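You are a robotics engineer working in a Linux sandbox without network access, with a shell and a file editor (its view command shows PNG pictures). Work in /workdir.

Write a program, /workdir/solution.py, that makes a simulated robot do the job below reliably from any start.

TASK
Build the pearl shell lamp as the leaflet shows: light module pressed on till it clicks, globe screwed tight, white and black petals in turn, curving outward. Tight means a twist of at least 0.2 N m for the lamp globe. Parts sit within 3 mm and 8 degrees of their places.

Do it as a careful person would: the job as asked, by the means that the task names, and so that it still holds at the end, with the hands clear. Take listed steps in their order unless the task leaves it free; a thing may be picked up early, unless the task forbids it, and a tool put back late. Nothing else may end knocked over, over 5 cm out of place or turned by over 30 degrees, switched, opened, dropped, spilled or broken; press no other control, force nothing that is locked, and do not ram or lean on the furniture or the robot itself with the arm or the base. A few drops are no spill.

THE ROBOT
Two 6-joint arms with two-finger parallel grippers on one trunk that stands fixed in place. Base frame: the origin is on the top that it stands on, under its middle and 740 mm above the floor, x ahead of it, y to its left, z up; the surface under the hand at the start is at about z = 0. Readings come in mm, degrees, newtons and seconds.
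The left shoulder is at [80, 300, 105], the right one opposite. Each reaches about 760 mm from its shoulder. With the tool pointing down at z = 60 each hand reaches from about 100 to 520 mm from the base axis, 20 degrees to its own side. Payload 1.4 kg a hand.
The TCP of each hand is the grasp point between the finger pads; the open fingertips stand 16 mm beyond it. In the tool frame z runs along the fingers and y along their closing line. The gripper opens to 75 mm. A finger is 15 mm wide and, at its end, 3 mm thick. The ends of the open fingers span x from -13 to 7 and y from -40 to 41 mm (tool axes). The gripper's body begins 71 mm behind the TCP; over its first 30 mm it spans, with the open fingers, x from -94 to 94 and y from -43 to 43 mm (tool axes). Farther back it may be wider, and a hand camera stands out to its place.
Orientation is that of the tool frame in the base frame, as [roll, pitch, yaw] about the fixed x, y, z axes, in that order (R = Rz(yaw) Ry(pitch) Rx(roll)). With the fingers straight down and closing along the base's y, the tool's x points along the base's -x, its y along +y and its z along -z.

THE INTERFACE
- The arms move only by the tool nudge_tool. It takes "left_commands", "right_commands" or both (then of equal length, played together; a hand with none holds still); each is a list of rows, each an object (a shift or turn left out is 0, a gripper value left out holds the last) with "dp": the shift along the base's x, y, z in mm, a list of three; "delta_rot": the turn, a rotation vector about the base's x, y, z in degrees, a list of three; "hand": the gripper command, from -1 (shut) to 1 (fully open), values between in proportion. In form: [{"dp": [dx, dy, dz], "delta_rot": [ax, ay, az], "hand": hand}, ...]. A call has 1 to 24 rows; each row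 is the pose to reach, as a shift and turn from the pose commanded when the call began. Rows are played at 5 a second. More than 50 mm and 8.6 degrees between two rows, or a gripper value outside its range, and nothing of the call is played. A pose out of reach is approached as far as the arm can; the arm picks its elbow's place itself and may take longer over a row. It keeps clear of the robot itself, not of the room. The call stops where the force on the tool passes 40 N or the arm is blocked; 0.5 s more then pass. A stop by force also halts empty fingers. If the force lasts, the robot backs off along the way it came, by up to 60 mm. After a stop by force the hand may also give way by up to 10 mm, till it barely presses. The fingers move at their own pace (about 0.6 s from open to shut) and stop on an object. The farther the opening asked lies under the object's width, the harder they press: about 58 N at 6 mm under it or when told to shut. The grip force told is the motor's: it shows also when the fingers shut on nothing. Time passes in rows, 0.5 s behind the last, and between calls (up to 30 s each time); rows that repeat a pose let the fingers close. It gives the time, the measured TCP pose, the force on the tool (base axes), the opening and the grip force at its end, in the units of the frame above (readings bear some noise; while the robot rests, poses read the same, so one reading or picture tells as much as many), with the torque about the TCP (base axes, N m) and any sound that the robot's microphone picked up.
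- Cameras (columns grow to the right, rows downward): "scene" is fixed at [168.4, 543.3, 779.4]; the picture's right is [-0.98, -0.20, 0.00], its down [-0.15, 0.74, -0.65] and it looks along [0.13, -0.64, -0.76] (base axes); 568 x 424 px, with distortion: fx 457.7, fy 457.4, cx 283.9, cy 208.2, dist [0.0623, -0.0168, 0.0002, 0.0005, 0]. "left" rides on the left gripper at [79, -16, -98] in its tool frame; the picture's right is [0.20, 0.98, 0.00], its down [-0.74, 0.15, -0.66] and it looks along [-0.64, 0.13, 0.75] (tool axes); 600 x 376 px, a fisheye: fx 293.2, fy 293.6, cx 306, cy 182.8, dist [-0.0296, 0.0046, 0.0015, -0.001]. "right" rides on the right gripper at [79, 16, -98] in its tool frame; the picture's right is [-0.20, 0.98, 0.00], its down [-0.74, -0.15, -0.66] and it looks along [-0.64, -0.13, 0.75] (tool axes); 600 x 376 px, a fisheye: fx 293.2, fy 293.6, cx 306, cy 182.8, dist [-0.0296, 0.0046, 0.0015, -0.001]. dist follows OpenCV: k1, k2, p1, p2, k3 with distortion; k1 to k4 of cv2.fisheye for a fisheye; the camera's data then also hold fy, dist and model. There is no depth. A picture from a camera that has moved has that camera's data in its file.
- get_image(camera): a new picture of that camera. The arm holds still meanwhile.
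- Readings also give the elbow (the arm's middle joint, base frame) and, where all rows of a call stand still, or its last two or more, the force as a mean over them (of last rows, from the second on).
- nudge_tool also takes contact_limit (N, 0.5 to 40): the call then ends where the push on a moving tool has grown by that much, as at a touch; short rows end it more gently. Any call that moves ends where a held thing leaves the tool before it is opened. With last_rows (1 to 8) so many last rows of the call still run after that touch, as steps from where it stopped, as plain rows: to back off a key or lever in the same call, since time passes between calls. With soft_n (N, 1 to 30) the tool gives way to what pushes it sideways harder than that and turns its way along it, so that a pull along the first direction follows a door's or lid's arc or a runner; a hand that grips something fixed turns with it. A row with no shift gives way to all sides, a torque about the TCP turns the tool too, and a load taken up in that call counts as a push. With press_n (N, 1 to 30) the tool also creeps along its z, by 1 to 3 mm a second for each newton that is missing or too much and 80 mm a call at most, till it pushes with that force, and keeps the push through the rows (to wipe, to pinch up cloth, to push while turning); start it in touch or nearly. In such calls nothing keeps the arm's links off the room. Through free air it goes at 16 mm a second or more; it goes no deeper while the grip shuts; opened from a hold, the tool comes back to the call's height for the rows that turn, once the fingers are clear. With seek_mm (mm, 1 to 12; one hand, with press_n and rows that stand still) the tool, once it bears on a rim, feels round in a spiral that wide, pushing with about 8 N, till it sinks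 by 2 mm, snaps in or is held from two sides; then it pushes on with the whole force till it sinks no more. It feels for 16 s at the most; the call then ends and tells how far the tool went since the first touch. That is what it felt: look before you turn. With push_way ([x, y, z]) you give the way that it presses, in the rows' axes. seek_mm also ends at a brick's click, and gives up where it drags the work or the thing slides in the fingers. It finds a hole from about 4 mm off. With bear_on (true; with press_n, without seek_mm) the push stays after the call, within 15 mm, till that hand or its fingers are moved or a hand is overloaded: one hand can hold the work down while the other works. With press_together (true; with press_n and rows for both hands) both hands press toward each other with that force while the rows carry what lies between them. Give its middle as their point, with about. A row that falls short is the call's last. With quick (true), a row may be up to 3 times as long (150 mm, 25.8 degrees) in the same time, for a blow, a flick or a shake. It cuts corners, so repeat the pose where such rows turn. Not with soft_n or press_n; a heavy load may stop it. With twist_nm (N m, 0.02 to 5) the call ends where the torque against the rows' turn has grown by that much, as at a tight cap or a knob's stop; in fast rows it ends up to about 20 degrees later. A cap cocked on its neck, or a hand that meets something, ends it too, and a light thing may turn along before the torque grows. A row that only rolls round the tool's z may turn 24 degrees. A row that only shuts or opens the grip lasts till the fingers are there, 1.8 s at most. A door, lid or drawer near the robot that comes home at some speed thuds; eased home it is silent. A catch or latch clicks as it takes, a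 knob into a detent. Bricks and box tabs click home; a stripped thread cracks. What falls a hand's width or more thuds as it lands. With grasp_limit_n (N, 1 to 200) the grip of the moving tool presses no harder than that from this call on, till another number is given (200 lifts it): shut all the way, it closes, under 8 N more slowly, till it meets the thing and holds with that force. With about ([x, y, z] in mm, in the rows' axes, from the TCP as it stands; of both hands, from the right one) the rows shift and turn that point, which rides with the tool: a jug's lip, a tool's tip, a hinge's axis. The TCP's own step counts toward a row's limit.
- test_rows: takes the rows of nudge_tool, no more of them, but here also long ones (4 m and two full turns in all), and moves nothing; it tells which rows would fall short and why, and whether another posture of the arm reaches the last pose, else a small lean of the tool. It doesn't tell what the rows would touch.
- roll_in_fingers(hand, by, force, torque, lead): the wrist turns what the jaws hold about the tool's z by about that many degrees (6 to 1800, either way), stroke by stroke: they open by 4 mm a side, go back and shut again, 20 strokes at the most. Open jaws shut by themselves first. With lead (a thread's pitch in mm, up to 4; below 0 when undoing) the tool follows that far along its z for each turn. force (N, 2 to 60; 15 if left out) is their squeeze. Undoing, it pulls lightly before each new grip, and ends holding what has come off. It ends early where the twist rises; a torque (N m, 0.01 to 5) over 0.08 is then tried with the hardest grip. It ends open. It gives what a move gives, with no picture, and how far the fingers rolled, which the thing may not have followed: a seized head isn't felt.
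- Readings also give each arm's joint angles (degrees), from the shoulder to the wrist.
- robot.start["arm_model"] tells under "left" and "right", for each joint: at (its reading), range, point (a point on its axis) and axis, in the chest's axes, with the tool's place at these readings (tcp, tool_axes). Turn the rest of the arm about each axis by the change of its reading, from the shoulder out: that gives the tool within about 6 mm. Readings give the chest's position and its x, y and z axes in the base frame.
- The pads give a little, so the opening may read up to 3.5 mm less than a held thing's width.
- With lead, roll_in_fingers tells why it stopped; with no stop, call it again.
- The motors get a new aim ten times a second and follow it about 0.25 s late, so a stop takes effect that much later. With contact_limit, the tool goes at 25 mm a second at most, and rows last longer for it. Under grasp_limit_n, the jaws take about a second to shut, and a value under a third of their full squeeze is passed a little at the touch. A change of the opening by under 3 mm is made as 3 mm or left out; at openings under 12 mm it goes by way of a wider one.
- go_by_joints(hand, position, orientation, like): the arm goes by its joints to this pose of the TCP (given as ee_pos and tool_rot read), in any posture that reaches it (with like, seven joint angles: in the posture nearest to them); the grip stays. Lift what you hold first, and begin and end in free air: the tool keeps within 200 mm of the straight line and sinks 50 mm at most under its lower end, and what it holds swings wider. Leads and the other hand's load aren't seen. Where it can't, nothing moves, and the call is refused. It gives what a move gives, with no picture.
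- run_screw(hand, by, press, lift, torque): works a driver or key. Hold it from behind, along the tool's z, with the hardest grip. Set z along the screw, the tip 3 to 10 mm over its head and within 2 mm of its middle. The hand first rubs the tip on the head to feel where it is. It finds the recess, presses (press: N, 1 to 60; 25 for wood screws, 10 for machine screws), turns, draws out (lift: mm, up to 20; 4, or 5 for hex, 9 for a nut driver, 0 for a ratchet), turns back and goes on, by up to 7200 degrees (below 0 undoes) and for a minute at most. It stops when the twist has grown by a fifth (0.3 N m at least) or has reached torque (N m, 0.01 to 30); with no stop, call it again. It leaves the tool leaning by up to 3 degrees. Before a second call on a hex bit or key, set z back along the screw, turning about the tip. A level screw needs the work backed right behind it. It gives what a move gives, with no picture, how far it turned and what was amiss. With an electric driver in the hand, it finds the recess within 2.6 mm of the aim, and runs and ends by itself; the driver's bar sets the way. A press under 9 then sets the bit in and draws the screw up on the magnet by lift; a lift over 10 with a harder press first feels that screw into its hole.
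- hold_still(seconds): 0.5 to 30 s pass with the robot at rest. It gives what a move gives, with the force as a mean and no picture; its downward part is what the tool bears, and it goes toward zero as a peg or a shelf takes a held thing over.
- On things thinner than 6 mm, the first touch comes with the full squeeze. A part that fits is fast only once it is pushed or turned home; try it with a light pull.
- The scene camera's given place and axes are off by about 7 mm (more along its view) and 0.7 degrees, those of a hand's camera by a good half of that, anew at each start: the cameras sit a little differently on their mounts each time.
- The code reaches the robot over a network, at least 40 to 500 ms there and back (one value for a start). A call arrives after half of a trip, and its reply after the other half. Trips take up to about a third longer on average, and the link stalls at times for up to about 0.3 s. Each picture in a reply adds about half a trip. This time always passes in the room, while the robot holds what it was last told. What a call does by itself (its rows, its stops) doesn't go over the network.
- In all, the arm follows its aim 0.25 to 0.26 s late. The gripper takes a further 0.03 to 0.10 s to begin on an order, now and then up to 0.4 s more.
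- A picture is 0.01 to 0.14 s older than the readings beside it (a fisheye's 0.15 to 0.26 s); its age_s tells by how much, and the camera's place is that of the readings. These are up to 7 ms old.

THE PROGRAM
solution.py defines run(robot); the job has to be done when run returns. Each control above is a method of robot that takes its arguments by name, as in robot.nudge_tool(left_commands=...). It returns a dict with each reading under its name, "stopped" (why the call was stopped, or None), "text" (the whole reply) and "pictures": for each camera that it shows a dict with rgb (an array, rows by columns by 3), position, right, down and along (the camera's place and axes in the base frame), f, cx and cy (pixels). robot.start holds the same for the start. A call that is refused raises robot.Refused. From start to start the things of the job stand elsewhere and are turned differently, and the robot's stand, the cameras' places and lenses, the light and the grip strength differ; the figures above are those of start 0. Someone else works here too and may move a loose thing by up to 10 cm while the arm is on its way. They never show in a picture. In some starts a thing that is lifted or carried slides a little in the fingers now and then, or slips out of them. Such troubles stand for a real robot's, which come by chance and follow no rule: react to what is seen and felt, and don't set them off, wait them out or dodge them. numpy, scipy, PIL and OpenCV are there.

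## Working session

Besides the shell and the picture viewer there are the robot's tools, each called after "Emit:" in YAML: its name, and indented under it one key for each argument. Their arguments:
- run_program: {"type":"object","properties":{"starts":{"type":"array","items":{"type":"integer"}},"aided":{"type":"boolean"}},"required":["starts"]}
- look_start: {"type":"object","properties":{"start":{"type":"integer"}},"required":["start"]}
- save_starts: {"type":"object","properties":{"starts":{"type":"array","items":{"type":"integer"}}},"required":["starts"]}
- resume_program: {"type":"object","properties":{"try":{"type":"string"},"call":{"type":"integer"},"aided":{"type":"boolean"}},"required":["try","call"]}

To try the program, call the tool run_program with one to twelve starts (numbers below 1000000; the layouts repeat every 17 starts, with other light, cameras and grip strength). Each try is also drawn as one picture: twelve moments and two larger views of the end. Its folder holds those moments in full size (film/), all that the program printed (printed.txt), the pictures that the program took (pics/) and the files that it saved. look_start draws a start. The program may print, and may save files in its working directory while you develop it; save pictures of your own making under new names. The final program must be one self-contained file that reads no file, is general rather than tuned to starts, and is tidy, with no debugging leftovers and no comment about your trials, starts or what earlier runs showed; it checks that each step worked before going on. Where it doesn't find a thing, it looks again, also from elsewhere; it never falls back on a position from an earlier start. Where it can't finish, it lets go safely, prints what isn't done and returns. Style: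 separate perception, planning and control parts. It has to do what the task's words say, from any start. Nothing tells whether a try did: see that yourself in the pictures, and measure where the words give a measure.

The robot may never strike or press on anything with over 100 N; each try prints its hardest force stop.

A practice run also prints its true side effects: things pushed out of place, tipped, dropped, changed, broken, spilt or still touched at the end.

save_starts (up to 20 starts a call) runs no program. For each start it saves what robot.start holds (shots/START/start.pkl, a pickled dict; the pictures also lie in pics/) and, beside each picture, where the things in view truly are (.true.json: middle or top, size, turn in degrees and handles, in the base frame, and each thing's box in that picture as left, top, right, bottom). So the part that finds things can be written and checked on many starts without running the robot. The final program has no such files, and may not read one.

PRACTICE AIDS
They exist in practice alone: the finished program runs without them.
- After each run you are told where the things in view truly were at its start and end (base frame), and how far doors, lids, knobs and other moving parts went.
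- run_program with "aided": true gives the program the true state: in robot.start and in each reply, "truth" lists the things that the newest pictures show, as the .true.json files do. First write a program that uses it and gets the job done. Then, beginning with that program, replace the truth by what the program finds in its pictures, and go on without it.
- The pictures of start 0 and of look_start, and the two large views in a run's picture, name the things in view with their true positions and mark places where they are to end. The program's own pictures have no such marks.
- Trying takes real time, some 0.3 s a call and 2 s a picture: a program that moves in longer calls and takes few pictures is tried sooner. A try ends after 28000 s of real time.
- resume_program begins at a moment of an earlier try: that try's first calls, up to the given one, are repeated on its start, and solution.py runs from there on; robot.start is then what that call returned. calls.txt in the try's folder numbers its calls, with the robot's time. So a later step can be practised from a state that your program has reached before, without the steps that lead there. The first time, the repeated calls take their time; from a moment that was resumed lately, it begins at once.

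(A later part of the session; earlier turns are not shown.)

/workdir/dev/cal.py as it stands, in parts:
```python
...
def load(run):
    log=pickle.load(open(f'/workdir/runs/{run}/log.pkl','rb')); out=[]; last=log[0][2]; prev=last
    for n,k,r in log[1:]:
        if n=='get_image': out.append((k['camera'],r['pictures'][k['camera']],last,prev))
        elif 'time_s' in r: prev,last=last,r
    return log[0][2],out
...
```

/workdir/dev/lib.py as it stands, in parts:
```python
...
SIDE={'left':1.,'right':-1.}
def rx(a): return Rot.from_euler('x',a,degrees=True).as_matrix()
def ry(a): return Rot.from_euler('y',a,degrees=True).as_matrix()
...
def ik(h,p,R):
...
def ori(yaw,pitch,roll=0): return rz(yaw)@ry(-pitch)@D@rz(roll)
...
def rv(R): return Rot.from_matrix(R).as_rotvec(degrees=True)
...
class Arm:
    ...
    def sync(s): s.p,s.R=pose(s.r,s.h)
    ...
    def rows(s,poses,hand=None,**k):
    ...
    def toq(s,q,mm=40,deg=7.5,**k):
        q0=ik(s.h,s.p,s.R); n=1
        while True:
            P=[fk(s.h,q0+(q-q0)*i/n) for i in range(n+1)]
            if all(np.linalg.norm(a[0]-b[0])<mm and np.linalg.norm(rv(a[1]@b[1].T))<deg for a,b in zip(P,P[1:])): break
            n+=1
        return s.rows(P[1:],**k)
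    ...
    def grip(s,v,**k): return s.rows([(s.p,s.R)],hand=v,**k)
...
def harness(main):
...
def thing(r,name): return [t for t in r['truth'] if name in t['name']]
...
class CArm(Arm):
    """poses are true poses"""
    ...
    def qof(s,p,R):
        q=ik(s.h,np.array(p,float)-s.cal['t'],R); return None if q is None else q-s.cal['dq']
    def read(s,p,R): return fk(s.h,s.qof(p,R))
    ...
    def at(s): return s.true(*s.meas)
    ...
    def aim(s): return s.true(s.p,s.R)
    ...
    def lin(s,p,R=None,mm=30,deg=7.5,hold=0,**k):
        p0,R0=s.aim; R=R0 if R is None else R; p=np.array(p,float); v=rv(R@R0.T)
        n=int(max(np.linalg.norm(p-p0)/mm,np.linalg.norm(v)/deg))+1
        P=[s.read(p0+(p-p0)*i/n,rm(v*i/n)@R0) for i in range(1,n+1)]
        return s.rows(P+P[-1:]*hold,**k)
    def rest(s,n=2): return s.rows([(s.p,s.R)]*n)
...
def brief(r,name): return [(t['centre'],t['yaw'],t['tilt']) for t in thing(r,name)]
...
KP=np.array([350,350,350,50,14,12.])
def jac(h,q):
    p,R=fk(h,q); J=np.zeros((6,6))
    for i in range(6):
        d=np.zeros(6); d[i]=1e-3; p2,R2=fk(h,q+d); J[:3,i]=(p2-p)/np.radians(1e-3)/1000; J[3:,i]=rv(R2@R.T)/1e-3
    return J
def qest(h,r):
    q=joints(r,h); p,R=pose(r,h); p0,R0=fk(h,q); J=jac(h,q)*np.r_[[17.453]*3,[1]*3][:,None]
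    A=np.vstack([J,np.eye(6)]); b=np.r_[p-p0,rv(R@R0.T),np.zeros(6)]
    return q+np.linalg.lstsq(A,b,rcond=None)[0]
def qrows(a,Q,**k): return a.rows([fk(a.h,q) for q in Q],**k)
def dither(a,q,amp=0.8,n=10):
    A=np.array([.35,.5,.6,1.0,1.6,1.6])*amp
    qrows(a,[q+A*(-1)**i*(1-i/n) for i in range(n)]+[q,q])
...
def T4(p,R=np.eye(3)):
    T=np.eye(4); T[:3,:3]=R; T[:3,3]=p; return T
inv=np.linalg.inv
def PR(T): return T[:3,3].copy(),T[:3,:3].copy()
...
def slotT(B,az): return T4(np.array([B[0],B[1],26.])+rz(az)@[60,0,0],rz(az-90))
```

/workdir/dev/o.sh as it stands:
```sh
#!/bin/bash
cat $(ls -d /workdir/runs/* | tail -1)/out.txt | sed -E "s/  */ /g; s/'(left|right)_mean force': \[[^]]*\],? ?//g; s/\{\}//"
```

```bash
cd /workdir
cat > solution.py <<'EOF'
import sys; sys.path.insert(0,'/workdir/dev')
from lib import *
def main(robot):
    b=CArm(robot,'right'); B=np.array([301,53,0.]); Z=np.array([0,0,1.])
    S=slotT(B,-128)
    def near(r,p): return min(thing(r,'petal'),key=lambda t:np.linalg.norm(np.array(t['centre'])-p))
    def T(tag=''):
        t=near(b.r,S[:3,3]); c=(inv(S)@np.r_[t['centre'],1])[:3]-[0,13.5,49]; print('   ',tag,b.r['time_s'],c.round(1),t['yaw'],t['tilt'],brief(b.r,'lamp base'),b.r.get('heard'),b.r['right_ft_force']); return t
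    def to(a,T,n=1):
        q=a.qof(*PR(T)); a.toq(q); dither(a,q)
        for i in range(n): q=q+a.qof(*PR(T))-qest(a.h,a.r); a.toq(q); dither(a,q)
    b.rest(); b.sync(); b.lin(b.aim[0]+8*Z,mm=3,hold=2); T('in')
    H=T4(*b.at); H[2,3]=106.8
    for off in [(2,0),(0,2),(0,-2),(-2,2),(3,-3),(0,4),(-4,0)]:
        b.lin(b.at[0]+25*Z,mm=5,hold=1)
        P=T4(S[:3,:3]@[*off,19])@H
        to(b,P); T(off)
        b.rows([(b.p,b.R)]*2,press_n=8,seek_mm=4,push_way=[0,0,-1]); T('seek')
        b.rest(); b.sync()
    for off in [(2,0),(0,2),(0,-2),(-2,2),(3,-3)]:
        b.lin(b.at[0]+25*Z,mm=5,hold=1)
        P=T4(S[:3,:3]@[*off,19])@H
        to(b,P); T(off); p,R=b.aim
        b.lin(p-8*Z,mm=3,hold=2); T('down')
        for r in (3,5):
            b.rows([b.read(p-9*Z+S[:3,:3]@[r*np.sin(i*2*np.pi/11)*min(1,i/3,(22-i)/3),r*np.sin(i*2*np.pi/4)*min(1,i/3,(22-i)/3),0],R) for i in range(23)]); t=T('wig')
            if t['centre'][2]<87.5: break
run=harness(main)
EOF
grep -n . runs/027_start30/calls.txt | tail -3
```

```text
291:291 563.5 s nudge_tool
292:292 565.2 s nudge_tool
293:293 565.7 s get_image
```

Emit:
resume_program:
  try: "027_start30"
  call: 290
  aided: true

```text
start 30: the program ran to its end; ended at 888 s after 91 calls; force stops 0; side effects: petal white1 is still touched; picture: runs/028_start30/film.png
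truly, at the start (base frame, mm): lamp base middle [305.0, 54.0, 31.0], turned 174.0 degrees; lamp battery middle [284.0, 215.0, 20.0], turned 153.0 degrees; white shell petal middle [224.0, 383.0, 10.0], turned -22.0 degrees; white shell petal middle [424.0, 452.0, 10.0], turned -48.0 degrees; white shell petal middle [402.0, 309.0, 10.0], turned 171.0 degrees; black shell petal middle [461.0, -212.0, 10.0], turned 29.0 degrees; black shell petal middle [319.0, -314.0, 10.0], turned -163.0 degrees; black shell petal middle [317.0, -126.0, 10.0], turned -12.0 degrees; light module middle [199.0, -139.0, 12.0], turned 4.0 degrees; lamp globe middle [127.0, 92.0, 29.0], turned 127.0 degrees; leaflet middle [632.0, 174.0, 133.0], turned -86.0 degrees; polished half shell middle [670.0, -350.0, 6.0], turned -90.0 degrees; polished half shell middle [610.0, -500.0, 6.0], turned -20.0 degrees
truly, at the end (base frame, mm): lamp base middle [302.0, 54.0, 31.0], turned 172.0 degrees; white shell petal middle [252.0, 4.0, 89.0], turned 146.0 degrees; white shell petal middle [424.0, 452.0, 10.0], turned -48.0 degrees; white shell petal middle [402.0, 309.0, 10.0], turned 171.0 degrees; black shell petal middle [461.0, -212.0, 10.0], turned 29.0 degrees; black shell petal middle [317.0, -126.0, 10.0], turned -12.0 degrees; lamp globe middle [302.0, 54.0, 83.0], turned 146.0 degrees; leaflet middle [632.0, 174.0, 133.0], turned -86.0 degrees
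```

```bash
cd /workdir; bash dev/o.sh | cut -c1-200
```

```text
 in 565.1 [-0.4 -1.5 4. ] 142.0 1 [([301.0, 53.0, 31.0], 172.0, 0)] None [-0.7, -1.3, -2.8]
 (2, 0) 576.3 [ 3. -2.6 18. ] 142.0 1 [([301.0, 53.0, 31.0], 172.0, 0)] None [-0.2, -0.1, -0.3]
stopped: stopped in row 2 (right hand): it sank and bears again, or is held from two sides; the commanded pose is now the measured one
 seek 582.2 [-0.4 -1.5 0. ] 142.0 0 [([301.0, 53.0, 31.0], 172.0, 0)] None [-0.4, 3.2, 5.8]
 (0, 2) 594.8 [ 0.7 1.9 17. ] 143.0 1 [([301.0, 53.0, 31.0], 172.0, 0)] None [1.6, 5.4, 0.9]
 seek 612.5 [-1.5 1.5 14. ] 143.0 1 [([301.0, 53.0, 31.0], 172.0, 0)] None [0.0, 2.9, 6.8]
 (0, -2) 625.4 [ 2.4 -1.8 16. ] 143.0 2 [([301.0, 53.0, 31.0], 172.0, 0)] None [0.6, -0.2, -1.8]
 seek 643.1 [ 1. -1.7 14. ] 143.0 2 [([301.0, 53.0, 31.0], 172.0, 0)] None [-0.2, -0.9, 7.8]
 (-2, 2) 656.0 [ 2.7 1. 18. ] 144.0 5 [([301.0, 53.0, 31.0], 172.0, 0)] None [2.3, 2.1, -0.4]
 seek 673.7 [ 1.8 -1.1 13. ] 144.0 5 [([301.0, 53.0, 31.0], 172.0, 0)] None [-0.6, 0.8, 9.0]
 (3, -3) 686.5 [ 7.2 -3.1 18. ] 145.0 6 [([301.0, 53.0, 31.0], 172.0, 0)] None [-0.6, -0.4, 0.9]
 seek 704.2 [ 7.2 -3.1 14. ] 144.0 6 [([302.0, 54.0, 31.0], 172.0, 0)] None [-1.1, 0.0, 8.3]
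 (0, 4) 716.9 [ 3.7 3. 20. ] 145.0 6 [([302.0, 54.0, 31.0], 172.0, 0)] None [-1.8, -3.4, -2.3]
 seek 734.9 [ 3.3 0.2 14. ] 145.0 6 [([302.0, 54.0, 31.0], 172.0, 0)] None [-4.7, 0.1, 12.0]
 (-4, 0) 747.5 [-0.2 -0.1 21. ] 145.0 7 [([302.0, 54.0, 31.0], 172.0, 0)] None [1.2, 3.1, 2.2]
 seek 765.4 [-1.5 1.5 14. ] 146.0 8 [([302.0, 54.0, 31.0], 172.0, 0)] None [-2.2, -4.2, 7.9]
 (2, 0) 778.3 [ 5.5 0.6 22. ] 146.0 8 [([302.0, 54.0, 31.0], 172.0, 0)] None [0.5, -1.1, -0.3]
 down 780.2 [ 4.9 1.4 15. ] 146.0 8 [([302.0, 54.0, 31.0], 172.0, 0)] None [0.4, 0.8, 1.6]
 wig 785.8 [ 4. -0.6 14. ] 145.0 8 [([302.0, 54.0, 31.0], 172.0, 0)] None [0.9, -0.4, 0.1]
 wig 791.4 [ 3.2 -1.2 14. ] 145.0 8 [([302.0, 54.0, 31.0], 172.0, 0)] None [0.5, -0.7, -1.5]
 (0, 2) 802.6 [ 5.9 3.4 22. ] 145.0 8 [([302.0, 54.0, 31.0], 172.0, 0)] None [-2.2, -2.8, -2.7]
 down 804.5 [ 5.1 2.8 16. ] 145.0 8 [([302.0, 54.0, 31.0], 172.0, 0)] None [-1.4, -0.4, 1.4]
 wig 810.1 [ 4.3 2.2 14. ] 145.0 8 [([302.0, 54.0, 31.0], 172.0, 0)] None [-1.2, -4.5, -0.1]
 wig 815.6 [ 4.1 0.8 14. ] 145.0 8 [([302.0, 54.0, 31.0], 172.0, 0)] None [1.2, -0.2, -0.7]
 (0, -2) 826.8 [ 5.2 -2.2 23. ] 146.0 8 [([302.0, 54.0, 31.0], 172.0, 0)] None [-1.6, -3.9, -4.0]
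 down 828.7 [ 5.4 -0.8 15. ] 146.0 8 [([302.0, 54.0, 31.0], 172.0, 0)] None [-0.5, -1.7, 1.0]
 wig 834.3 [ 3.6 -3.4 14. ] 145.0 8 [([302.0, 54.0, 31.0], 172.0, 0)] None [-0.3, -1.1, 1.2]
 wig 839.9 [ 2.2 -3.2 14. ] 145.0 8 [([302.0, 54.0, 31.0], 172.0, 0)] None [2.8, 1.7, 1.8]
 (-2, 2) 850.9 [ 1.3 1.1 22. ] 146.0 9 [([302.0, 54.0, 31.0], 172.0, 0)] None [1.3, 3.8, 2.0]
 down 852.9 [ 1.3 1.1 15. ] 146.0 9 [([302.0, 54.0, 31.0], 172.0, 0)] None [0.3, 1.4, 2.6]
 wig 858.4 [ 1.9 0.4 14. ] 146.0 9 [([302.0, 54.0, 31.0], 172.0, 0)] None [-0.6, -2.6, 0.2]
 wig 863.9 [-1. -0.7 16. ] 146.0 9 [([302.0, 54.0, 31.0], 172.0, 0)] None [-0.7, -3.3, -2.9]
 (3, -3) 875.1 [ 7.2 -3.1 21. ] 146.0 9 [([302.0, 54.0, 31.0], 172.0, 0)] None [1.2, 2.7, 1.5]
 down 877.1 [ 6.6 -2.4 15. ] 146.0 9 [([302.0, 54.0, 31.0], 172.0, 0)] None [1.0, 2.1, 1.5]
 wig 882.6 [ 6.3 -5.2 14. ] 146.0 9 [([302.0, 54.0, 31.0], 172.0, 0)] None [0.5, -1.5, 3.5]
 wig 888.2 [ 8.4 -4.7 14. ] 146.0 9 [([302.0, 54.0, 31.0], 172.0, 0)] None [0.2, -1.4, 0.9]
```

```bash
cd /workdir
cat > solution.py <<'EOF'
import sys; sys.path.insert(0,'/workdir/dev')
from lib import *
def main(robot):
    b=CArm(robot,'right'); B=np.array([301,53,0.]); Z=np.array([0,0,1.])
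    S=slotT(B,-128)
    def near(r,p): return min(thing(r,'petal'),key=lambda t:np.linalg.norm(np.array(t['centre'])-p))
    def T(tag=''):
        t=near(b.r,S[:3,3]); c=(inv(S)@np.r_[t['centre'],1])[:3]-[0,13.5,49]; L=inv(S)@T4(*b.at)@inv(G)
        print('   ',tag,c.round(1),t['yaw'],t['tilt'],'kin',L[:3,3].round(1),rv(L[:3,:3]).round(1),b.r.get('heard') or '',b.r['right_ft_force'],b.r['right_finger_force']); return t
    def to(a,T,n=1):
        q=a.qof(*PR(T)); a.toq(q); dither(a,q)
        for i in range(n): q=q+a.qof(*PR(T))-qest(a.h,a.r); a.toq(q); dither(a,q)
    b.grip(-1,grasp_limit_n=200); b.rest(); b.sync(); q=qest('right',b.r); dither(b,q,.4)
    G=inv(S)@T4(*b.at); T('in')
    for off in [(0,0),(2,0),(0,2),(0,-2),(-2,2),(2,-2),(-2,-2),(2,2),(3,0),(-3,0)]:
        b.lin(b.at[0]+25*Z,mm=5,hold=1)
        def P(x,y,z,k=1): return S@T4([off[0]+x,off[1]+y,14+z],rx(-8*k)@ry(4*k))@G
        to(b,P(-3.5,-3,5)); T(off); bias=T4(b.aim[0]-b.at[0])
        def path(W): b.rows([b.read(*PR(bias@P(*w))) for w in W])
        path([(-3.5,-3,z) for z in (3,1,-1,-3,-4,-4)]); T('down')
        path([(-3.5,y,-4) for y in (-1.5,0,1.5,3,4,4)]); T('out')
        path([(x,3+(-1)**i,-4) for i,x in enumerate((-2.5,-1.5,-.5,.5,1.5,2.5,3.5,4.5,5.5,5.5))]); T('side')
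        path([(2*(1-i/8),1.5*(1-i/8),-5-i*1.5,max(0,1-i/4)) for i in range(9)]+[(0,0,-17,0)]); t=T('home')
        if t['centre'][2]<76:
            q=qest('right',b.r); dither(b,q,.4); G=inv(S)@T4(*b.at)
run=harness(main)
EOF
```

```text
(no output)
```

Emit:
resume_program:
  try: "027_start30"
  call: 290
  aided: true

```text
start 30: the program ran to its end; ended at 797 s after 96 calls; force stops 0; side effects: petal white1 is still touched; picture: runs/029_start30/film.png
truly, at the start (base frame, mm): lamp base middle [305.0, 54.0, 31.0], turned 174.0 degrees; lamp battery middle [284.0, 215.0, 20.0], turned 153.0 degrees; white shell petal middle [224.0, 383.0, 10.0], turned -22.0 degrees; white shell petal middle [424.0, 452.0, 10.0], turned -48.0 degrees; white shell petal middle [402.0, 309.0, 10.0], turned 171.0 degrees; black shell petal middle [461.0, -212.0, 10.0], turned 29.0 degrees; black shell petal middle [319.0, -314.0, 10.0], turned -163.0 degrees; black shell petal middle [317.0, -126.0, 10.0], turned -12.0 degrees; light module middle [199.0, -139.0, 12.0], turned 4.0 degrees; lamp globe middle [127.0, 92.0, 29.0], turned 127.0 degrees; leaflet middle [632.0, 174.0, 133.0], turned -86.0 degrees; polished half shell middle [670.0, -350.0, 6.0], turned -90.0 degrees; polished half shell middle [610.0, -500.0, 6.0], turned -20.0 degrees
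truly, at the end (base frame, mm): lamp base middle [302.0, 53.0, 31.0], turned 172.0 degrees; white shell petal middle [260.0, -4.0, 89.0], turned 141.0 degrees; white shell petal middle [424.0, 452.0, 10.0], turned -48.0 degrees; white shell petal middle [402.0, 309.0, 10.0], turned 171.0 degrees; black shell petal middle [461.0, -212.0, 10.0], turned 29.0 degrees; black shell petal middle [317.0, -126.0, 10.0], turned -12.0 degrees; lamp globe middle [302.0, 53.0, 83.0], turned 146.0 degrees; leaflet middle [632.0, 174.0, 133.0], turned -86.0 degrees
```

```bash
cd /workdir; bash dev/o.sh | cut -c1-200
```

```text
 in [-0.4 -1.5 0. ] 142.0 1 kin [0. 0. 0.] [ 0. -0. 0.] [-0.5, -1.9, 5.0] 58.0
 (0, 0) [ 0.7 1.9 17. ] 141.0 9 kin [-4.4 -3.6 19.5] [-8.1 4.1 -0.4] [0.8, 0.7, -0.1] 57.4
 down [-0.5 3.5 12. ] 141.0 9 kin [-5.6 -1.9 13.7] [-7.7 4.2 -0.5] [-3.4, -0.2, 9.0] 56.7
 out [-1.1 4.3 12. ] 141.0 10 kin [-3.4 -1.7 14.1] [-8.8 3.8 -0.3] [0.7, 3.2, 4.1] 57.1
 side [ 4.8 6.4 10. ] 141.0 10 kin [ 2. 0.4 12.2] [-8.2 4.6 0.1] [0.9, -5.6, -2.6] 57.3
 home [ 0.4 -0.9 0. ] 142.0 1 kin [-0.4 0.4 -0.2] [ 0.3 -0.1 -0.2] [-1.2, 0.5, 3.7] 56.8
 (2, 0) [ 2.3 3.2 16. ] 141.0 9 kin [-0.6 -2.7 18.5] [-8.1 4. 0. ] [1.3, 0.0, 1.4] 56.7
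 down [ 2.3 3.2 12. ] 141.0 9 kin [-3.6 -2.4 13.6] [-7.8 4. -0.4] [-3.6, -1.2, 10.4] 56.9
 out [ 1.7 3.9 12. ] 141.0 9 kin [-2.3 -2.3 14.2] [-8.7 3.8 -0.2] [1.2, 4.1, 2.2] 57.0
 side [ 5.9 3.4 12. ] 141.0 10 kin [ 3. -2.2 14.2] [-8.5 5.1 -0. ] [-0.1, -4.5, -1.3] 57.3
 home [ 2. -4.6 14. ] 142.0 1 kin [-0.4 -4.5 9.2] [-1.2 0.6 -0.1] [-6.7, -3.2, 19.8] 57.1
 (0, 2) [-0.3 4.9 16. ] 141.0 9 kin [-5.4 -1.3 18.5] [-8.2 4.1 -0.7] [-2.0, -5.0, -2.4] 56.9
 down [ 0.4 5.5 12. ] 141.0 9 kin [-5. -0.3 13.1] [-7.5 4.1 -0.5] [-0.6, 1.1, 7.7] 57.0
 out [ 0.4 5.5 11. ] 141.0 9 kin [-2.9 0.1 13.6] [-8.5 3.9 -0.2] [2.7, 4.0, 3.0] 57.7
 side [ 5.6 7. 11. ] 141.0 10 kin [ 1.9 1. 13.4] [-8.4 4.7 -0.1] [0.1, -4.3, -1.7] 57.5
 home [ 0.4 -0.9 0. ] 142.0 1 kin [-1.4 0.3 -0. ] [-0. 0.1 0. ] [-0.1, 1.0, 2.6] 56.6
 (0, -2) [-0.2 -0.1 17. ] 141.0 9 kin [-2.7 -6.3 19.2] [-8.2 4. -0.2] [0.5, 1.4, 0.8] 57.6
 down [-0.7 2.1 12. ] 141.0 9 kin [-4.6 -3.9 13.2] [-7.9 4.2 -0.4] [-3.4, -1.1, 10.4] 57.5
 out [-0.7 2.1 12. ] 141.0 10 kin [-3.4 -3.3 13.8] [-8.7 4.1 -0.2] [1.6, 4.0, 3.3] 57.3
 side [ 5.9 3.4 12. ] 141.0 10 kin [ 3.5 -2.2 13.4] [-8.5 4.5 0.1] [-1.8, -5.9, 1.3] 57.0
 home [ 0.6 -4.5 14. ] 142.0 0 kin [ 0.2 -4.4 8.1] [-0.9 -0.1 -0.3] [-10.2, -4.3, 24.6] 57.2
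 (-2, 2) [-3. 6.7 15. ] 142.0 9 kin [-4.9 1.2 16.2] [-7.6 4.1 -0. ] [0.2, -0.6, -0.7] 57.1
 down [-3.2 5.3 12. ] 141.0 8 kin [-7.4 -0.5 12.9] [-7.5 3.9 -0.4] [-3.1, -1.0, 8.9] 57.1
 out [-3.2 5.3 12. ] 141.0 9 kin [-5.2 -0.2 13.3] [-8.3 3.7 -0.3] [1.6, 4.2, 2.8] 56.9
 side [ 4.8 6.4 11. ] 142.0 9 kin [ 2.5 0.8 13.2] [-8.1 4.1 0.1] [0.7, -4.8, -1.8] 56.8
 home [-1. -0.7 2. ] 142.0 0 kin [-1.3 0. 0.8] [-0.1 -0.3 -0. ] [-1.0, 0.5, 1.8] 56.9
 (2, -2) [ 1.2 -0.3 17. ] 141.0 9 kin [-2. -5.9 18.5] [-8.1 3.9 -0.5] [-1.4, -4.6, -2.6] 56.4
 down [ 0.1 2.7 12. ] 141.0 9 kin [-3.6 -2.6 13.2] [-7.7 4.1 -0.5] [-1.3, 0.7, 8.4] 56.5
 out [ 0.3 4.1 12. ] 141.0 10 kin [-1.7 -1.7 13.4] [-8.8 3.9 -0.2] [2.3, 2.5, 1.9] 57.2
 side [ 5.4 5.6 12. ] 142.0 10 kin [ 2.9 -0.8 13.3] [-8.2 4.7 0.1] [-0.7, -5.1, -2.4] 57.1
 home [ 0.4 -0.9 0. ] 142.0 0 kin [-0.2 -0. -0.4] [ 0.3 0.1 -0.2] [-0.7, 3.8, 3.9] 57.1
 (-2, -2) [-0.2 -0.1 18. ] 141.0 9 kin [-3.3 -4.8 19.5] [-8.1 3.8 -0.2] [-1.3, -2.3, -1.4] 57.6
 down [-3.7 1. 13. ] 141.0 8 kin [-7.8 -3.7 13.4] [-7.5 4.2 -0.4] [-4.1, -0.6, 10.1] 56.9
 out [-3.7 1. 12. ] 141.0 9 kin [-6.1 -3.5 13.6] [-8.5 3.8 -0.2] [0.6, 3.4, 4.6] 57.0
 side [ 0.7 1.9 12. ] 141.0 9 kin [-1.6 -3.2 13.5] [-8.5 4.8 0. ] [0.0, -6.7, 2.8] 57.1
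 home [-3.7 -5.4 14. ] 141.0 0 kin [-4.5 -4.1 8.2] [-0.8 0.3 -0.5] [-7.2, -3.6, 21.4] 56.3
 (2, 2) [ 0.9 3.3 19. ] 141.0 9 kin [-2.5 -2.4 21.1] [-8.3 4. -0.6] [0.7, 2.5, 0.9] 57.3
 down [-0.2 6.3 13. ] 141.0 8 kin [-4.1 1.7 13.2] [-7.7 4.2 -0.6] [-4.3, -2.8, 13.2] 57.1
 out [-0.8 7.1 12. ] 141.0 9 kin [-2.5 1.7 13.9] [-8.7 4.1 -0.4] [1.3, 2.6, 2.8] 56.8
 side [ 5.6 7. 12. ] 141.0 10 kin [ 2.6 1.5 12.9] [-8.9 5. -0.3] [0.1, -4.0, -0.4] 57.3
 home [ 0.4 -0.9 1. ] 142.0 0 kin [ 0.5 0.9 -0.4] [-0.2 0.4 -0.1] [0.5, 1.5, 3.1] 56.9
 (3, 0) [ 3.5 1.6 18. ] 141.0 9 kin [ 0.4 -3.3 20. ] [-8.1 3.9 -0.2] [-0.4, -2.2, -1.0] 57.5
 down [ 2.3 3.2 11. ] 141.0 8 kin [-2.4 -1.1 11.8] [-7.4 4.1 -0.4] [-2.9, 0.9, 7.5] 57.1
 out [ 1.8 5.4 10. ] 141.0 9 kin [-0.4 0.2 11.7] [-8.2 3.6 -0.1] [1.8, 5.0, 1.6] 57.2
 side [ 4.7 5. 10. ] 141.0 9 kin [ 2.4 0.3 11.4] [-8. 5.2 -0.1] [1.0, -5.1, -2.9] 56.8
 home [-0.4 -1.5 1. ] 142.0 0 kin [ 0.2 0.3 -0.3] [-0. 0.1 -0.2] [-1.1, 0.3, 2.2] 56.9
 (-3, 0) [-4.7 4. 18. ] 141.0 9 kin [-7.7 -1.3 18.9] [-8.1 4.1 -0.4] [-0.4, -2.4, -0.3] 57.3
 down [-4.3 1.8 12. ] 141.0 8 kin [-8.7 -2.1 12.9] [-7.5 4.2 -0.5] [-3.1, 0.1, 8.4] 57.0
 out [-4.1 3.2 12. ] 141.0 9 kin [-6.3 -1.8 13.6] [-8.5 3.8 -0.2] [1.7, 3.7, 3.7] 56.4
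 side [ 0.9 3.3 12. ] 141.0 9 kin [-0.8 -1.7 13.3] [-8.3 4.5 -0. ] [-0.5, -5.6, 0.8] 56.5
 home [-2.8 -3.3 14. ] 141.0 1 kin [-3.6 -2. 8.1] [-0.6 -0.1 -0.5] [-8.9, -3.4, 21.6] 57.2
```

```bash
cd /workdir
cat > solution.py <<'EOF'
import sys; sys.path.insert(0,'/workdir/dev')
from lib import *
def main(robot):
    b=CArm(robot,'right'); B=np.array([301,53,0.]); Z=np.array([0,0,1.])
    S=slotT(B,-128)
    def near(r,p): return min(thing(r,'petal'),key=lambda t:np.linalg.norm(np.array(t['centre'])-p))
    def T(tag=''):
        t=near(b.r,S[:3,3]); c=(inv(S)@np.r_[t['centre'],1])[:3]-[0,13.5,49]; L=inv(S)@T4(*b.at)@inv(G)
        print('   ',tag,c.round(1)[2],'kin',L[:3,3].round(1),rv(L[:3,:3]).round(1),b.r.get('heard') or '',b.r['right_ft_force']); return t
    def to(a,T,n=1):
        q=a.qof(*PR(T)); a.toq(q); dither(a,q)
        for i in range(n): q=q+a.qof(*PR(T))-qest(a.h,a.r); a.toq(q); dither(a,q)
        return q-qest(a.h,a.r)
    b.grip(-1,grasp_limit_n=200); b.rest(); b.sync(); q=qest('right',b.r); dither(b,q,.4)
    G=inv(S)@T4(*b.at); T('in'); A=np.array([.35,.5,.6,1.0,1.6,1.6])
    for n,off in enumerate([(2,0),(0,-2),(-2,-2),(-3,0),(2,2),(2,-2),(-2,2),(0,-3),(3,3),(-3,-3)]):
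        b.lin(b.at[0]+25*Z,mm=5,hold=1)
        def P(x,y,z,k=1): return S@T4([off[0]+x,off[1]+y,14+z],rx(-10*k)@ry(6*k))
        bias=to(b,P(-3,-2.5,5)@G); T(off)
        def Q(w,F):
            O=P(*w); q=b.qof(*PR(O@G)); F=S[:3,:3]@F; W=np.r_[F,np.cross((O[:3,3]-(O@G)[:3,3])/1000,F)]
            return q+bias+np.degrees(jac(b.h,q).T@W/KP)
        def path(q1,n,amp,hold=0):
            q0=path.q; path.q=q1; qrows(b,[q0+(q1-q0)*min(1,(i+1)/n)+A*amp*(-1)**i*min(1,(n+hold-1-i)/4) for i in range(n+hold)])
        path.q=ik(b.h,b.p,b.R)
        path(Q((-3,-2.5,-1),[0,0,-3]),5,.4,3); T('down')
        path(Q((0,2.5,-2),[1,3,-3]),10,.5,6); T('out')
        path(Q((3.5,2.5,-3),[4,2,-3]),10,.5,6); T('side')
        path(Q((1,1,-13,0),[0,0,-3]),12,.4,5); t=T('home')
        if t['centre'][2]<76:
            q=qest('right',b.r); dither(b,q,.4); G=inv(S)@T4(*b.at)
run=harness(main)
EOF
```

```text
(no output)
```

Emit:
resume_program:
  try: "027_start30"
  call: 290
  aided: true

```text
start 30: the program ran to its end; ended at 846 s after 96 calls; force stops 0; side effects: petal white1 is still touched; picture: runs/030_start30/film.png
truly, at the start (base frame, mm): lamp base middle [305.0, 54.0, 31.0], turned 174.0 degrees; lamp battery middle [284.0, 215.0, 20.0], turned 153.0 degrees; white shell petal middle [224.0, 383.0, 10.0], turned -22.0 degrees; white shell petal middle [424.0, 452.0, 10.0], turned -48.0 degrees; white shell petal middle [402.0, 309.0, 10.0], turned 171.0 degrees; black shell petal middle [461.0, -212.0, 10.0], turned 29.0 degrees; black shell petal middle [319.0, -314.0, 10.0], turned -163.0 degrees; black shell petal middle [317.0, -126.0, 10.0], turned -12.0 degrees; light module middle [199.0, -139.0, 12.0], turned 4.0 degrees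; lamp globe middle [127.0, 92.0, 29.0], turned 127.0 degrees; leaflet middle [632.0, 174.0, 133.0], turned -86.0 degrees; polished half shell middle [670.0, -350.0, 6.0], turned -90.0 degrees; polished half shell middle [610.0, -500.0, 6.0], turned -20.0 degrees
truly, at the end (base frame, mm): lamp base middle [301.0, 54.0, 31.0], turned 172.0 degrees; white shell petal middle [258.0, -4.0, 76.0], turned 141.0 degrees; white shell petal middle [424.0, 452.0, 10.0], turned -48.0 degrees; white shell petal middle [402.0, 309.0, 10.0], turned 171.0 degrees; black shell petal middle [461.0, -212.0, 10.0], turned 29.0 degrees; black shell petal middle [317.0, -126.0, 10.0], turned -12.0 degrees; lamp globe middle [301.0, 54.0, 83.0], turned 146.0 degrees; leaflet middle [632.0, 174.0, 133.0], turned -86.0 degrees
```

```bash
cd /workdir; bash dev/o.sh | cut -c1-200
```

```text
 in 0.0 kin [0. 0. 0.] [ 0. -0. 0.] [-0.5, -1.9, 5.0]
 (2, 0) 17.0 kin [-0.9 -3.2 20.1] [-10.1 5.9 -0.5] [1.4, -1.4, 0.2]
 down 10.0 kin [-3.7 -0. 12.4] [-9.5 6.3 -0.8] [-3.8, -3.0, 10.0]
 out 10.0 kin [-0.1 0.5 11.9] [-10.1 6.3 -0.8] [-0.5, 1.2, 5.5]
 side 8.0 kin [ 4.3 1.1 10.2] [-10.2 6.2 -0.5] [2.5, 0.4, 1.5]
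 home 0.0 kin [1.3 0.5 0.4] [-0.3 0. -0.7] [0.2, 0.2, -0.6]
 (0, -2) 15.0 kin [-2.2 -3.6 18.3] [-10. 5.9 -0.3] [-0.6, -4.3, -2.4]
 down 12.0 kin [-3.3 -3.7 13.8] [-10. 5.9 -0.5] [-2.9, -2.6, 6.6]
 out 11.0 kin [ 2. -1.6 12.9] [-10.4 5.6 -0.2] [0.7, -1.7, 4.8]
 side 11.0 kin [ 5.7 -2.5 12.9] [-10.6 5.8 -0.2] [1.0, -5.1, 4.5]
 home 14.0 kin [ 0.4 -7.6 9.5] [-1.5 0. -0.5] [-6.8, -5.4, 17.6]
 (-2, -2) 16.0 kin [-5.1 -4.2 19. ] [-10.1 5.9 -0.8] [-1.0, -2.3, -1.8]
 down 11.0 kin [-5.6 -2.7 13.3] [-9.7 6. -0.8] [-3.4, -3.5, 7.1]
 out 10.0 kin [-0.1 0.1 11.5] [-10.2 5.6 -0.3] [-0.8, -4.1, 3.8]
 side 7.0 kin [ 4.9 -0.3 8.3] [-9.9 5.5 0.2] [4.0, -5.8, 1.7]
 home 0.0 kin [ 1. -1.1 -0.4] [ 0. -0.4 -0. ] [-2.0, -4.6, -1.8]
 (-3, 0) 16.0 kin [-5.9 -3.5 19.2] [-10.1 5.9 -0.7] [-1.6, -4.0, -2.5]
 down 11.0 kin [-6.2 -1.5 13.4] [-10.1 5.9 -0.6] [-2.6, -1.9, 8.9]
 out 10.0 kin [-1.8 0.9 12.1] [-10.4 5.6 -0.5] [0.7, 0.9, 4.8]
 side 8.0 kin [ 4.1 1.2 10.4] [-10.2 5.2 0.1] [1.4, -2.8, 4.1]
 home 0.0 kin [ 0.1 -0.2 0.1] [ 0. -0.7 -0.1] [-0.3, 2.7, 4.3]
 (2, 2) 15.0 kin [-0.1 -1. 18.6] [-10. 5.8 -0.3] [-0.2, -1.8, -2.4]
 down 8.0 kin [-0.2 -0. 11.5] [-9.6 5.6 -0.6] [-0.3, 0.4, 1.2]
 out 9.0 kin [ 3.2 1.7 11.5] [-10.5 5.8 -0.6] [3.2, -3.8, -3.0]
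 side 10.0 kin [ 4.8 2.1 12.3] [-10.6 6. -0.5] [4.6, -2.0, -1.1]
 home 2.0 kin [1.5 0.6 2.2] [-0.6 0.5 -0.4] [0.3, -1.4, -2.0]
 (2, -2) 16.0 kin [-0.6 -6.3 19.4] [-10.3 5.8 -0.6] [-0.1, -0.7, -1.8]
 down 11.0 kin [-1.1 -2.8 14. ] [-10.1 6.3 -0.6] [-3.0, -3.0, 6.4]
 out 11.0 kin [ 2.3 -1.5 13.4] [-10.4 5.9 -0.6] [-0.8, -4.8, 2.7]
 side 11.0 kin [ 6.7 -1.1 13.1] [-10.6 5.9 -0.3] [3.5, -6.0, 5.0]
 home 14.0 kin [ 2. -3.7 9.5] [-1.5 0.2 -0.3] [-6.2, -4.0, 20.1]
 (-2, 2) 18.0 kin [-4.8 -1.5 20.6] [-10.3 5.9 -0.7] [-0.4, -3.9, -2.4]
 down 12.0 kin [-6. 2.7 13.2] [-9.5 6.1 -0.7] [-4.6, -1.6, 12.3]
 out 11.0 kin [-3.1 2.9 12.7] [-10.7 6.1 -1. ] [-1.3, -4.9, 5.0]
 side 11.0 kin [-0.1 2.4 12.9] [-10.4 6.5 -0.8] [2.3, -5.8, 2.3]
 home 1.0 kin [-4.3 0.7 0.1] [-0.5 0.3 -0.6] [-1.6, -2.8, -1.7]
 (0, -3) 19.0 kin [-1.8 -7. 21.5] [-10.3 5.7 -0.5] [1.0, 2.6, 0.8]
 down 11.0 kin [-4.8 -2.2 12.3] [-9.5 6.2 -0.6] [-5.7, -8.3, 10.3]
 out 11.0 kin [-1.8 -1.2 12.1] [-10.5 6. -1. ] [-0.9, -4.7, 4.8]
 side 11.0 kin [-0.1 -1.1 12.3] [-10.5 6.5 -0.9] [2.3, -6.7, 2.3]
 home 14.0 kin [-4.4 -2.7 7.7] [-0.8 1.1 -1. ] [-8.3, -4.7, 19.0]
 (3, 3) 16.0 kin [-0.8 0.9 19.2] [-10.1 6.1 -0.6] [0.3, 2.1, 1.4]
 down 12.0 kin [-2. 2.6 13.2] [-9.8 6.3 -0.7] [-2.0, -3.3, 7.1]
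 out 11.0 kin [ 2.2 3.3 12.5] [-10.4 5.9 -0.9] [0.2, 0.3, 6.3]
 side 11.0 kin [ 9.1 2.4 12.6] [-10.4 5.6 -0.4] [0.1, -5.1, 2.3]
 home 14.0 kin [4.5 0.1 9.9] [-1.2 -0.2 -0.8] [-6.8, -3.7, 19.5]
 (-3, -3) 17.0 kin [-6.9 -3.9 19.7] [-10.2 6.1 -0.5] [0.5, -1.2, -0.2]
 down 11.0 kin [-7.5 -2.1 12.1] [-9. 6.4 -0.6] [-4.1, -5.6, 4.0]
 out 7.0 kin [-2.3 -0. 8.5] [-9.4 5.6 -0.6] [2.4, -3.2, -4.9]
 side 7.0 kin [-0.6 -0.1 8.6] [-9.5 6.1 -0.6] [6.5, -3.1, -2.2]
 home 1.0 kin [-2.9 -0.2 -0.5] [ 0.5 0.1 -0.6] [0.3, 0.5, -0.1]
```

```bash
cd /workdir; cat > solution.py <<'EOF'
import sys; sys.path.insert(0,'/workdir/dev')
from lib import *
def main(robot):
    out=[]
    for h,P in (('right',[([300,-60,150],ori(45,20)),([450,-250,100],ori(0,35,60))]),('left',[([250,250,150],ori(-10,0)),([350,20,150],ori(-50,40,-50))])):
        a=Arm(robot,h)
        for p,R in P:
            q=ik(h,np.array(p,float),R); a.toq(q); dither(a,q); rec=[(0,qest(h,a.r)-q)]
            for d in list(np.arange(.25,1.6,.25))+list(np.arange(1.25,-1.6,-.25))+[-1,-.5,0,.5,1]:
                qrows(a,[q+d]); rec.append((d,qest(h,a.r)-q))
            qrows(a,[q+d]*10); rec.append((d,qest(h,a.r)-q))
            out.append((h,q,rec))
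        a.toq(ik(h,np.array([300,300*SIDE[h],150.]),ori(0,0)))
    pickle.dump(out,open('play.pkl','wb'))
run=harness(main)
EOF
```

```text
(no output)
```

Emit:
run_program:
  starts: [30,49,7]

```text
start 30: the program ran to its end; ended at 149 s after 106 calls; force stops 0; side effects: none; picture: runs/031_start30/film.png
truly, at the start (base frame, mm): lamp base middle [305.0, 54.0, 31.0], turned 174.0 degrees; lamp battery middle [284.0, 215.0, 20.0], turned 153.0 degrees; white shell petal middle [224.0, 383.0, 10.0], turned -22.0 degrees; white shell petal middle [424.0, 452.0, 10.0], turned -48.0 degrees; white shell petal middle [402.0, 309.0, 10.0], turned 171.0 degrees; black shell petal middle [461.0, -212.0, 10.0], turned 29.0 degrees; black shell petal middle [319.0, -314.0, 10.0], turned -163.0 degrees; black shell petal middle [317.0, -126.0, 10.0], turned -12.0 degrees; light module middle [199.0, -139.0, 12.0], turned 4.0 degrees; lamp globe middle [127.0, 92.0, 29.0], turned 127.0 degrees; leaflet middle [632.0, 174.0, 133.0], turned -86.0 degrees; polished half shell middle [670.0, -350.0, 6.0], turned -90.0 degrees; polished half shell middle [610.0, -500.0, 6.0], turned -20.0 degrees
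truly, at the end (base frame, mm): lamp base middle [305.0, 54.0, 31.0], turned 174.0 degrees; lamp battery middle [284.0, 215.0, 20.0], turned 153.0 degrees; white shell petal middle [224.0, 383.0, 10.0], turned -22.0 degrees; white shell petal middle [424.0, 452.0, 10.0], turned -48.0 degrees; white shell petal middle [402.0, 309.0, 10.0], turned 171.0 degrees; black shell petal middle [461.0, -212.0, 10.0], turned 29.0 degrees; black shell petal middle [319.0, -314.0, 10.0], turned -163.0 degrees; black shell petal middle [317.0, -126.0, 10.0], turned -12.0 degrees; light module middle [199.0, -139.0, 12.0], turned 4.0 degrees; lamp globe middle [127.0, 92.0, 29.0], turned 127.0 degrees; leaflet middle [632.0, 174.0, 133.0], turned -86.0 degrees; polished half shell middle [610.0, -500.0, 6.0], turned -20.0 degrees; polished half shell middle [670.0, -350.0, 6.0], turned -90.0 degrees

start 49: the program ran to its end; ended at 131 s after 106 calls; force stops 0; side effects: none; picture: runs/031_start49/film.png
truly, at the start (base frame, mm): lamp base middle [328.0, -21.0, 31.0], turned -74.0 degrees; lamp battery middle [201.0, 203.0, 20.0], turned -63.0 degrees; white shell petal middle [394.0, 201.0, 10.0], turned -18.0 degrees; white shell petal middle [244.0, 135.0, 15.0], turned 81.0 degrees; white shell petal middle [144.0, 60.0, 10.0], turned 154.0 degrees; black shell petal middle [377.0, -399.0, 10.0], turned -145.0 degrees; black shell petal middle [76.0, -157.0, 10.0], turned 75.0 degrees; black shell petal middle [188.0, -248.0, 10.0], turned -161.0 degrees; light module middle [309.0, 129.0, 12.0], turned -8.0 degrees; lamp globe middle [497.0, -184.0, 29.0], turned 79.0 degrees; leaflet middle [588.0, 151.0, 133.0], turned -95.0 degrees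; polished half shell middle [620.0, -400.0, 6.0], turned -90.0 degrees; polished half shell middle [560.0, -550.0, 6.0], turned -20.0 degrees
truly, at the end (base frame, mm): lamp base middle [328.0, -21.0, 31.0], turned -74.0 degrees; lamp battery middle [201.0, 203.0, 20.0], turned -63.0 degrees; white shell petal middle [394.0, 201.0, 10.0], turned -18.0 degrees; white shell petal middle [244.0, 135.0, 15.0], turned 81.0 degrees; white shell petal middle [144.0, 60.0, 10.0], turned 154.0 degrees; black shell petal middle [377.0, -399.0, 10.0], turned -145.0 degrees; black shell petal middle [76.0, -157.0, 10.0], turned 75.0 degrees; black shell petal middle [188.0, -248.0, 10.0], turned -161.0 degrees; light module middle [309.0, 129.0, 12.0], turned -8.0 degrees; lamp globe middle [497.0, -184.0, 29.0], turned 79.0 degrees; leaflet middle [588.0, 151.0, 133.0], turned -95.0 degrees; polished half shell middle [620.0, -400.0, 6.0], turned -90.0 degrees; polished half shell middle [560.0, -550.0, 6.0], turned -20.0 degrees

start 7: the program ran to its end; ended at 132 s after 106 calls; force stops 0; side effects: none; picture: runs/031_start7/film.png
truly, at the start (base frame, mm): lamp base middle [160.0, 23.0, 31.0], turned -81.0 degrees; lamp battery middle [504.0, -32.0, 20.0], turned 177.0 degrees; white shell petal middle [466.0, 162.0, 10.0], turned 104.0 degrees; white shell petal middle [462.0, 302.0, 10.0], turned 4.0 degrees; white shell petal middle [337.0, -2.0, 10.0], turned 28.0 degrees; black shell petal middle [322.0, -127.0, 10.0], turned -170.0 degrees; black shell petal middle [433.0, -186.0, 10.0], turned -121.0 degrees; black shell petal middle [515.0, -443.0, 10.0], turned 92.0 degrees; light module middle [321.0, 120.0, 12.0],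 turned -67.0 degrees; lamp globe middle [479.0, 51.0, 29.0], turned 112.0 degrees; leaflet middle [658.0, 116.0, 133.0], turned -86.0 degrees; polished half shell middle [670.0, -400.0, 6.0], turned -90.0 degrees; polished half shell middle [610.0, -550.0, 6.0], turned -20.0 degrees
truly, at the end (base frame, mm): lamp base middle [160.0, 23.0, 31.0], turned -81.0 degrees; lamp battery middle [504.0, -32.0, 20.0], turned 177.0 degrees; white shell petal middle [466.0, 162.0, 10.0], turned 104.0 degrees; white shell petal middle [462.0, 302.0, 10.0], turned 4.0 degrees; white shell petal middle [337.0, -2.0, 10.0], turned 28.0 degrees; black shell petal middle [322.0, -127.0, 10.0], turned -170.0 degrees; black shell petal middle [433.0, -186.0, 10.0], turned -121.0 degrees; black shell petal middle [515.0, -443.0, 10.0], turned 92.0 degrees; light module middle [321.0, 120.0, 12.0], turned -67.0 degrees; lamp globe middle [479.0, 51.0, 29.0], turned 112.0 degrees; leaflet middle [658.0, 116.0, 133.0], turned -86.0 degrees; polished half shell middle [670.0, -400.0, 6.0], turned -90.0 degrees; polished half shell middle [610.0, -550.0, 6.0], turned -20.0 degrees
```

```bash
cd /workdir; ls runs | tail -3; python -c "import matplotlib" ; cat > dev/play.py <<'EOF'
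import pickle,glob,numpy as np
np.set_printoptions(precision=2,suppress=True,linewidth=200)
for i,f in enumerate(sorted(glob.glob('/workdir/runs/*/play.pkl'))):
    for j,(h,q,rec) in enumerate(pickle.load(open(f,'rb'))):
        d=np.array([r[0] for r in rec]); Q=np.array([r[1] for r in rec])
        if i==0 and j==0: print(np.c_[d,Q])
        up=(Q-d[:,None])[[5,6]].mean(0); dn=(Q-d[:,None])[[17,18]].mean(0)
        print(f[14:25],h[0],'w',(dn-up)/2,'mid',(dn+up)/2,'dith',Q[0],'creep',Q[-1]-Q[-2])
EOF
python dev/play.py
```

```text
031_start30
031_start49
031_start7
[[ 0.   -0.06 -0.03 -0.05  0.17  0.03  0.06]
 [ 0.25  0.33  0.01  0.27  0.15  0.13  0.06]
 [ 0.5   0.35  0.4   0.41  0.12  0.23  0.12]
 [ 0.75  0.65  0.47  0.78  0.24  0.33  0.36]
 [ 1.    0.9   0.76  1.12  0.45  0.4   0.64]
 [ 1.25  0.97  1.12  1.17  0.89  0.69  0.72]
 [ 1.5   1.5   1.49  1.17  1.27  1.21  1.07]
 [ 1.25  1.3   1.5   0.98  1.36  1.21  1.08]
 [ 1.    1.04  1.32  0.86  1.34  1.14  1.  ]
 [ 0.75  0.9   0.93  0.63  1.38  1.1   1.03]
 [ 0.5   0.63  0.64  0.48  1.27  1.02  0.8 ]
 [ 0.25  0.59  0.41  0.22  1.1   0.97  0.73]
 [ 0.   -0.02  0.02  0.13  0.64  0.42  0.38]
 [-0.25 -0.2  -0.09 -0.34  0.49  0.3   0.29]
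 [-0.5  -0.3  -0.23 -0.58  0.19  0.17  0.1 ]
 [-0.75 -0.65 -0.27 -0.92  0.03 -0.19 -0.51]
 [-1.   -0.93 -0.73 -1.02 -0.66 -0.39 -0.74]
 [-1.25 -1.13 -1.03 -1.18 -0.71 -0.68 -0.88]
 [-1.5  -1.2  -1.44 -1.36 -1.   -0.8  -0.91]
 [-1.   -1.01 -1.37 -0.61 -1.02 -0.88 -0.87]
 [-0.5  -0.62 -0.88 -0.39 -0.91 -0.77 -0.83]
 [ 0.   -0.06 -0.29 -0.13 -0.31 -0.31 -0.51]
 [ 0.5   0.2   0.23  0.45  0.22 -0.   -0.34]
 [ 1.    1.01  0.45  1.23  0.35  0.68  0.25]
 [ 1.    0.96  0.54  1.29  0.57  0.68  0.62]]
031_start30 r w [0.18 0.11 0.15 0.41 0.53 0.48] mid [ 0.03  0.03 -0.05  0.11  0.1   0.  ] dith [-0.06 -0.03 -0.05  0.17  0.03  0.06] creep [-0.05  0.09  0.06  0.22 -0.    0.37]
031_start30 r w [0.13 0.04 0.21 0.55 0.46 0.48] mid [-0.02 -0.01  0.03  0.12 -0.09 -0.11] dith [ 0.22  0.1  -0.05  0.08  0.23  0.14] creep [-0.03  0.16 -0.03  0.21  0.09  0.23]
031_start30 l w [0.21 0.06 0.14 0.39 0.48 0.53] mid [-0.    0.03 -0.09  0.07  0.05 -0.08] dith [-0.    0.17 -0.11  0.19  0.11  0.11] creep [-0.08  0.06 -0.04  0.18 -0.02  0.02]
031_start30 l w [ 0.09  0.22 -0.1   0.71  0.38  0.54] mid [-0.02  0.14  0.07  0.05 -0.16 -0.15] dith [-0.08 -0.03  0.26  0.28  0.    0.15] creep [-0.09  0.2  -0.15  0.35 -0.06 -0.03]
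031_start49 r w [0.15 0.21 0.08 0.35 0.61 0.57] mid [ 0.11 -0.12  0.16 -0.05  0.06  0.04] dith [-0.12 -0.09  0.1   0.2   0.   -0.01] creep [ 0.03  0.13 -0.18  0.32  0.09  0.31]
031_start49 r w [ 0.06  0.47 -0.09  0.51  0.5   0.4 ] mid [-0.08  0.01 -0.06  0.13 -0.06 -0.24] dith [ 0.19 -0.1  -0.17  0.24  0.04 -0.16] creep [ 0.06  0.05  0.1  -0.02  0.06  0.15]
031_start49 l w [0.15 0.16 0.18 0.29 0.58 0.46] mid [ 0.04  0.14 -0.12  0.04 -0.06 -0.02] dith [-0.07  0.2  -0.32  0.21 -0.06 -0.07] creep [-0.01  0.09 -0.02  0.18  0.14  0.1 ]
031_start49 l w [ 0.22  0.37 -0.13  0.76  0.68  0.48] mid [-0.13 -0.15  0.28  0.   -0.01 -0.14] dith [ 0.02  0.15  0.07  0.39  0.15 -0.14] creep [-0.05  0.11  0.22  0.01  0.05  0.1 ]
031_start7/ r w [0.14 0.27 0.07 0.56 0.51 0.7 ] mid [-0.03 -0.06  0.07  0.09 -0.06 -0.06] dith [ 0.06 -0.02  0.02  0.43  0.09  0.17] creep [ 0.05 -0.04  0.2   0.    0.13  0.12]
031_start7/ r w [ 0.11  0.19 -0.17  0.86  0.48  0.65] mid [ 0.23  0.04 -0.13  0.29  0.26  0.14] dith [ 0.22 -0.07  0.47  0.08  0.35  0.11] creep [ 0.04 -0.01  0.06  0.05  0.02  0.05]
031_start7/ l w [ 0.13  0.3  -0.01  0.37  0.6   0.51] mid [ 0.04  0.16 -0.24  0.09  0.05  0.02] dith [ 0.02  0.08 -0.02 -0.17 -0.11  0.27] creep [0.05 0.02 0.05 0.04 0.09 0.08]
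031_start7/ l w [0.13 0.21 0.06 0.44 0.48 0.58] mid [ 0.03  0.11  0.09  0.09  0.07 -0.  ] dith [-0.12  0.07 -0.27  0.22  0.16 -0.16] creep [ 0.02  0.16 -0.05  0.2   0.02  0.  ]Traceback (most recent call last):
  File "<string>", line 1, in <module>
    import matplotlib
ModuleNotFoundError: No module named 'matplotlib'
```

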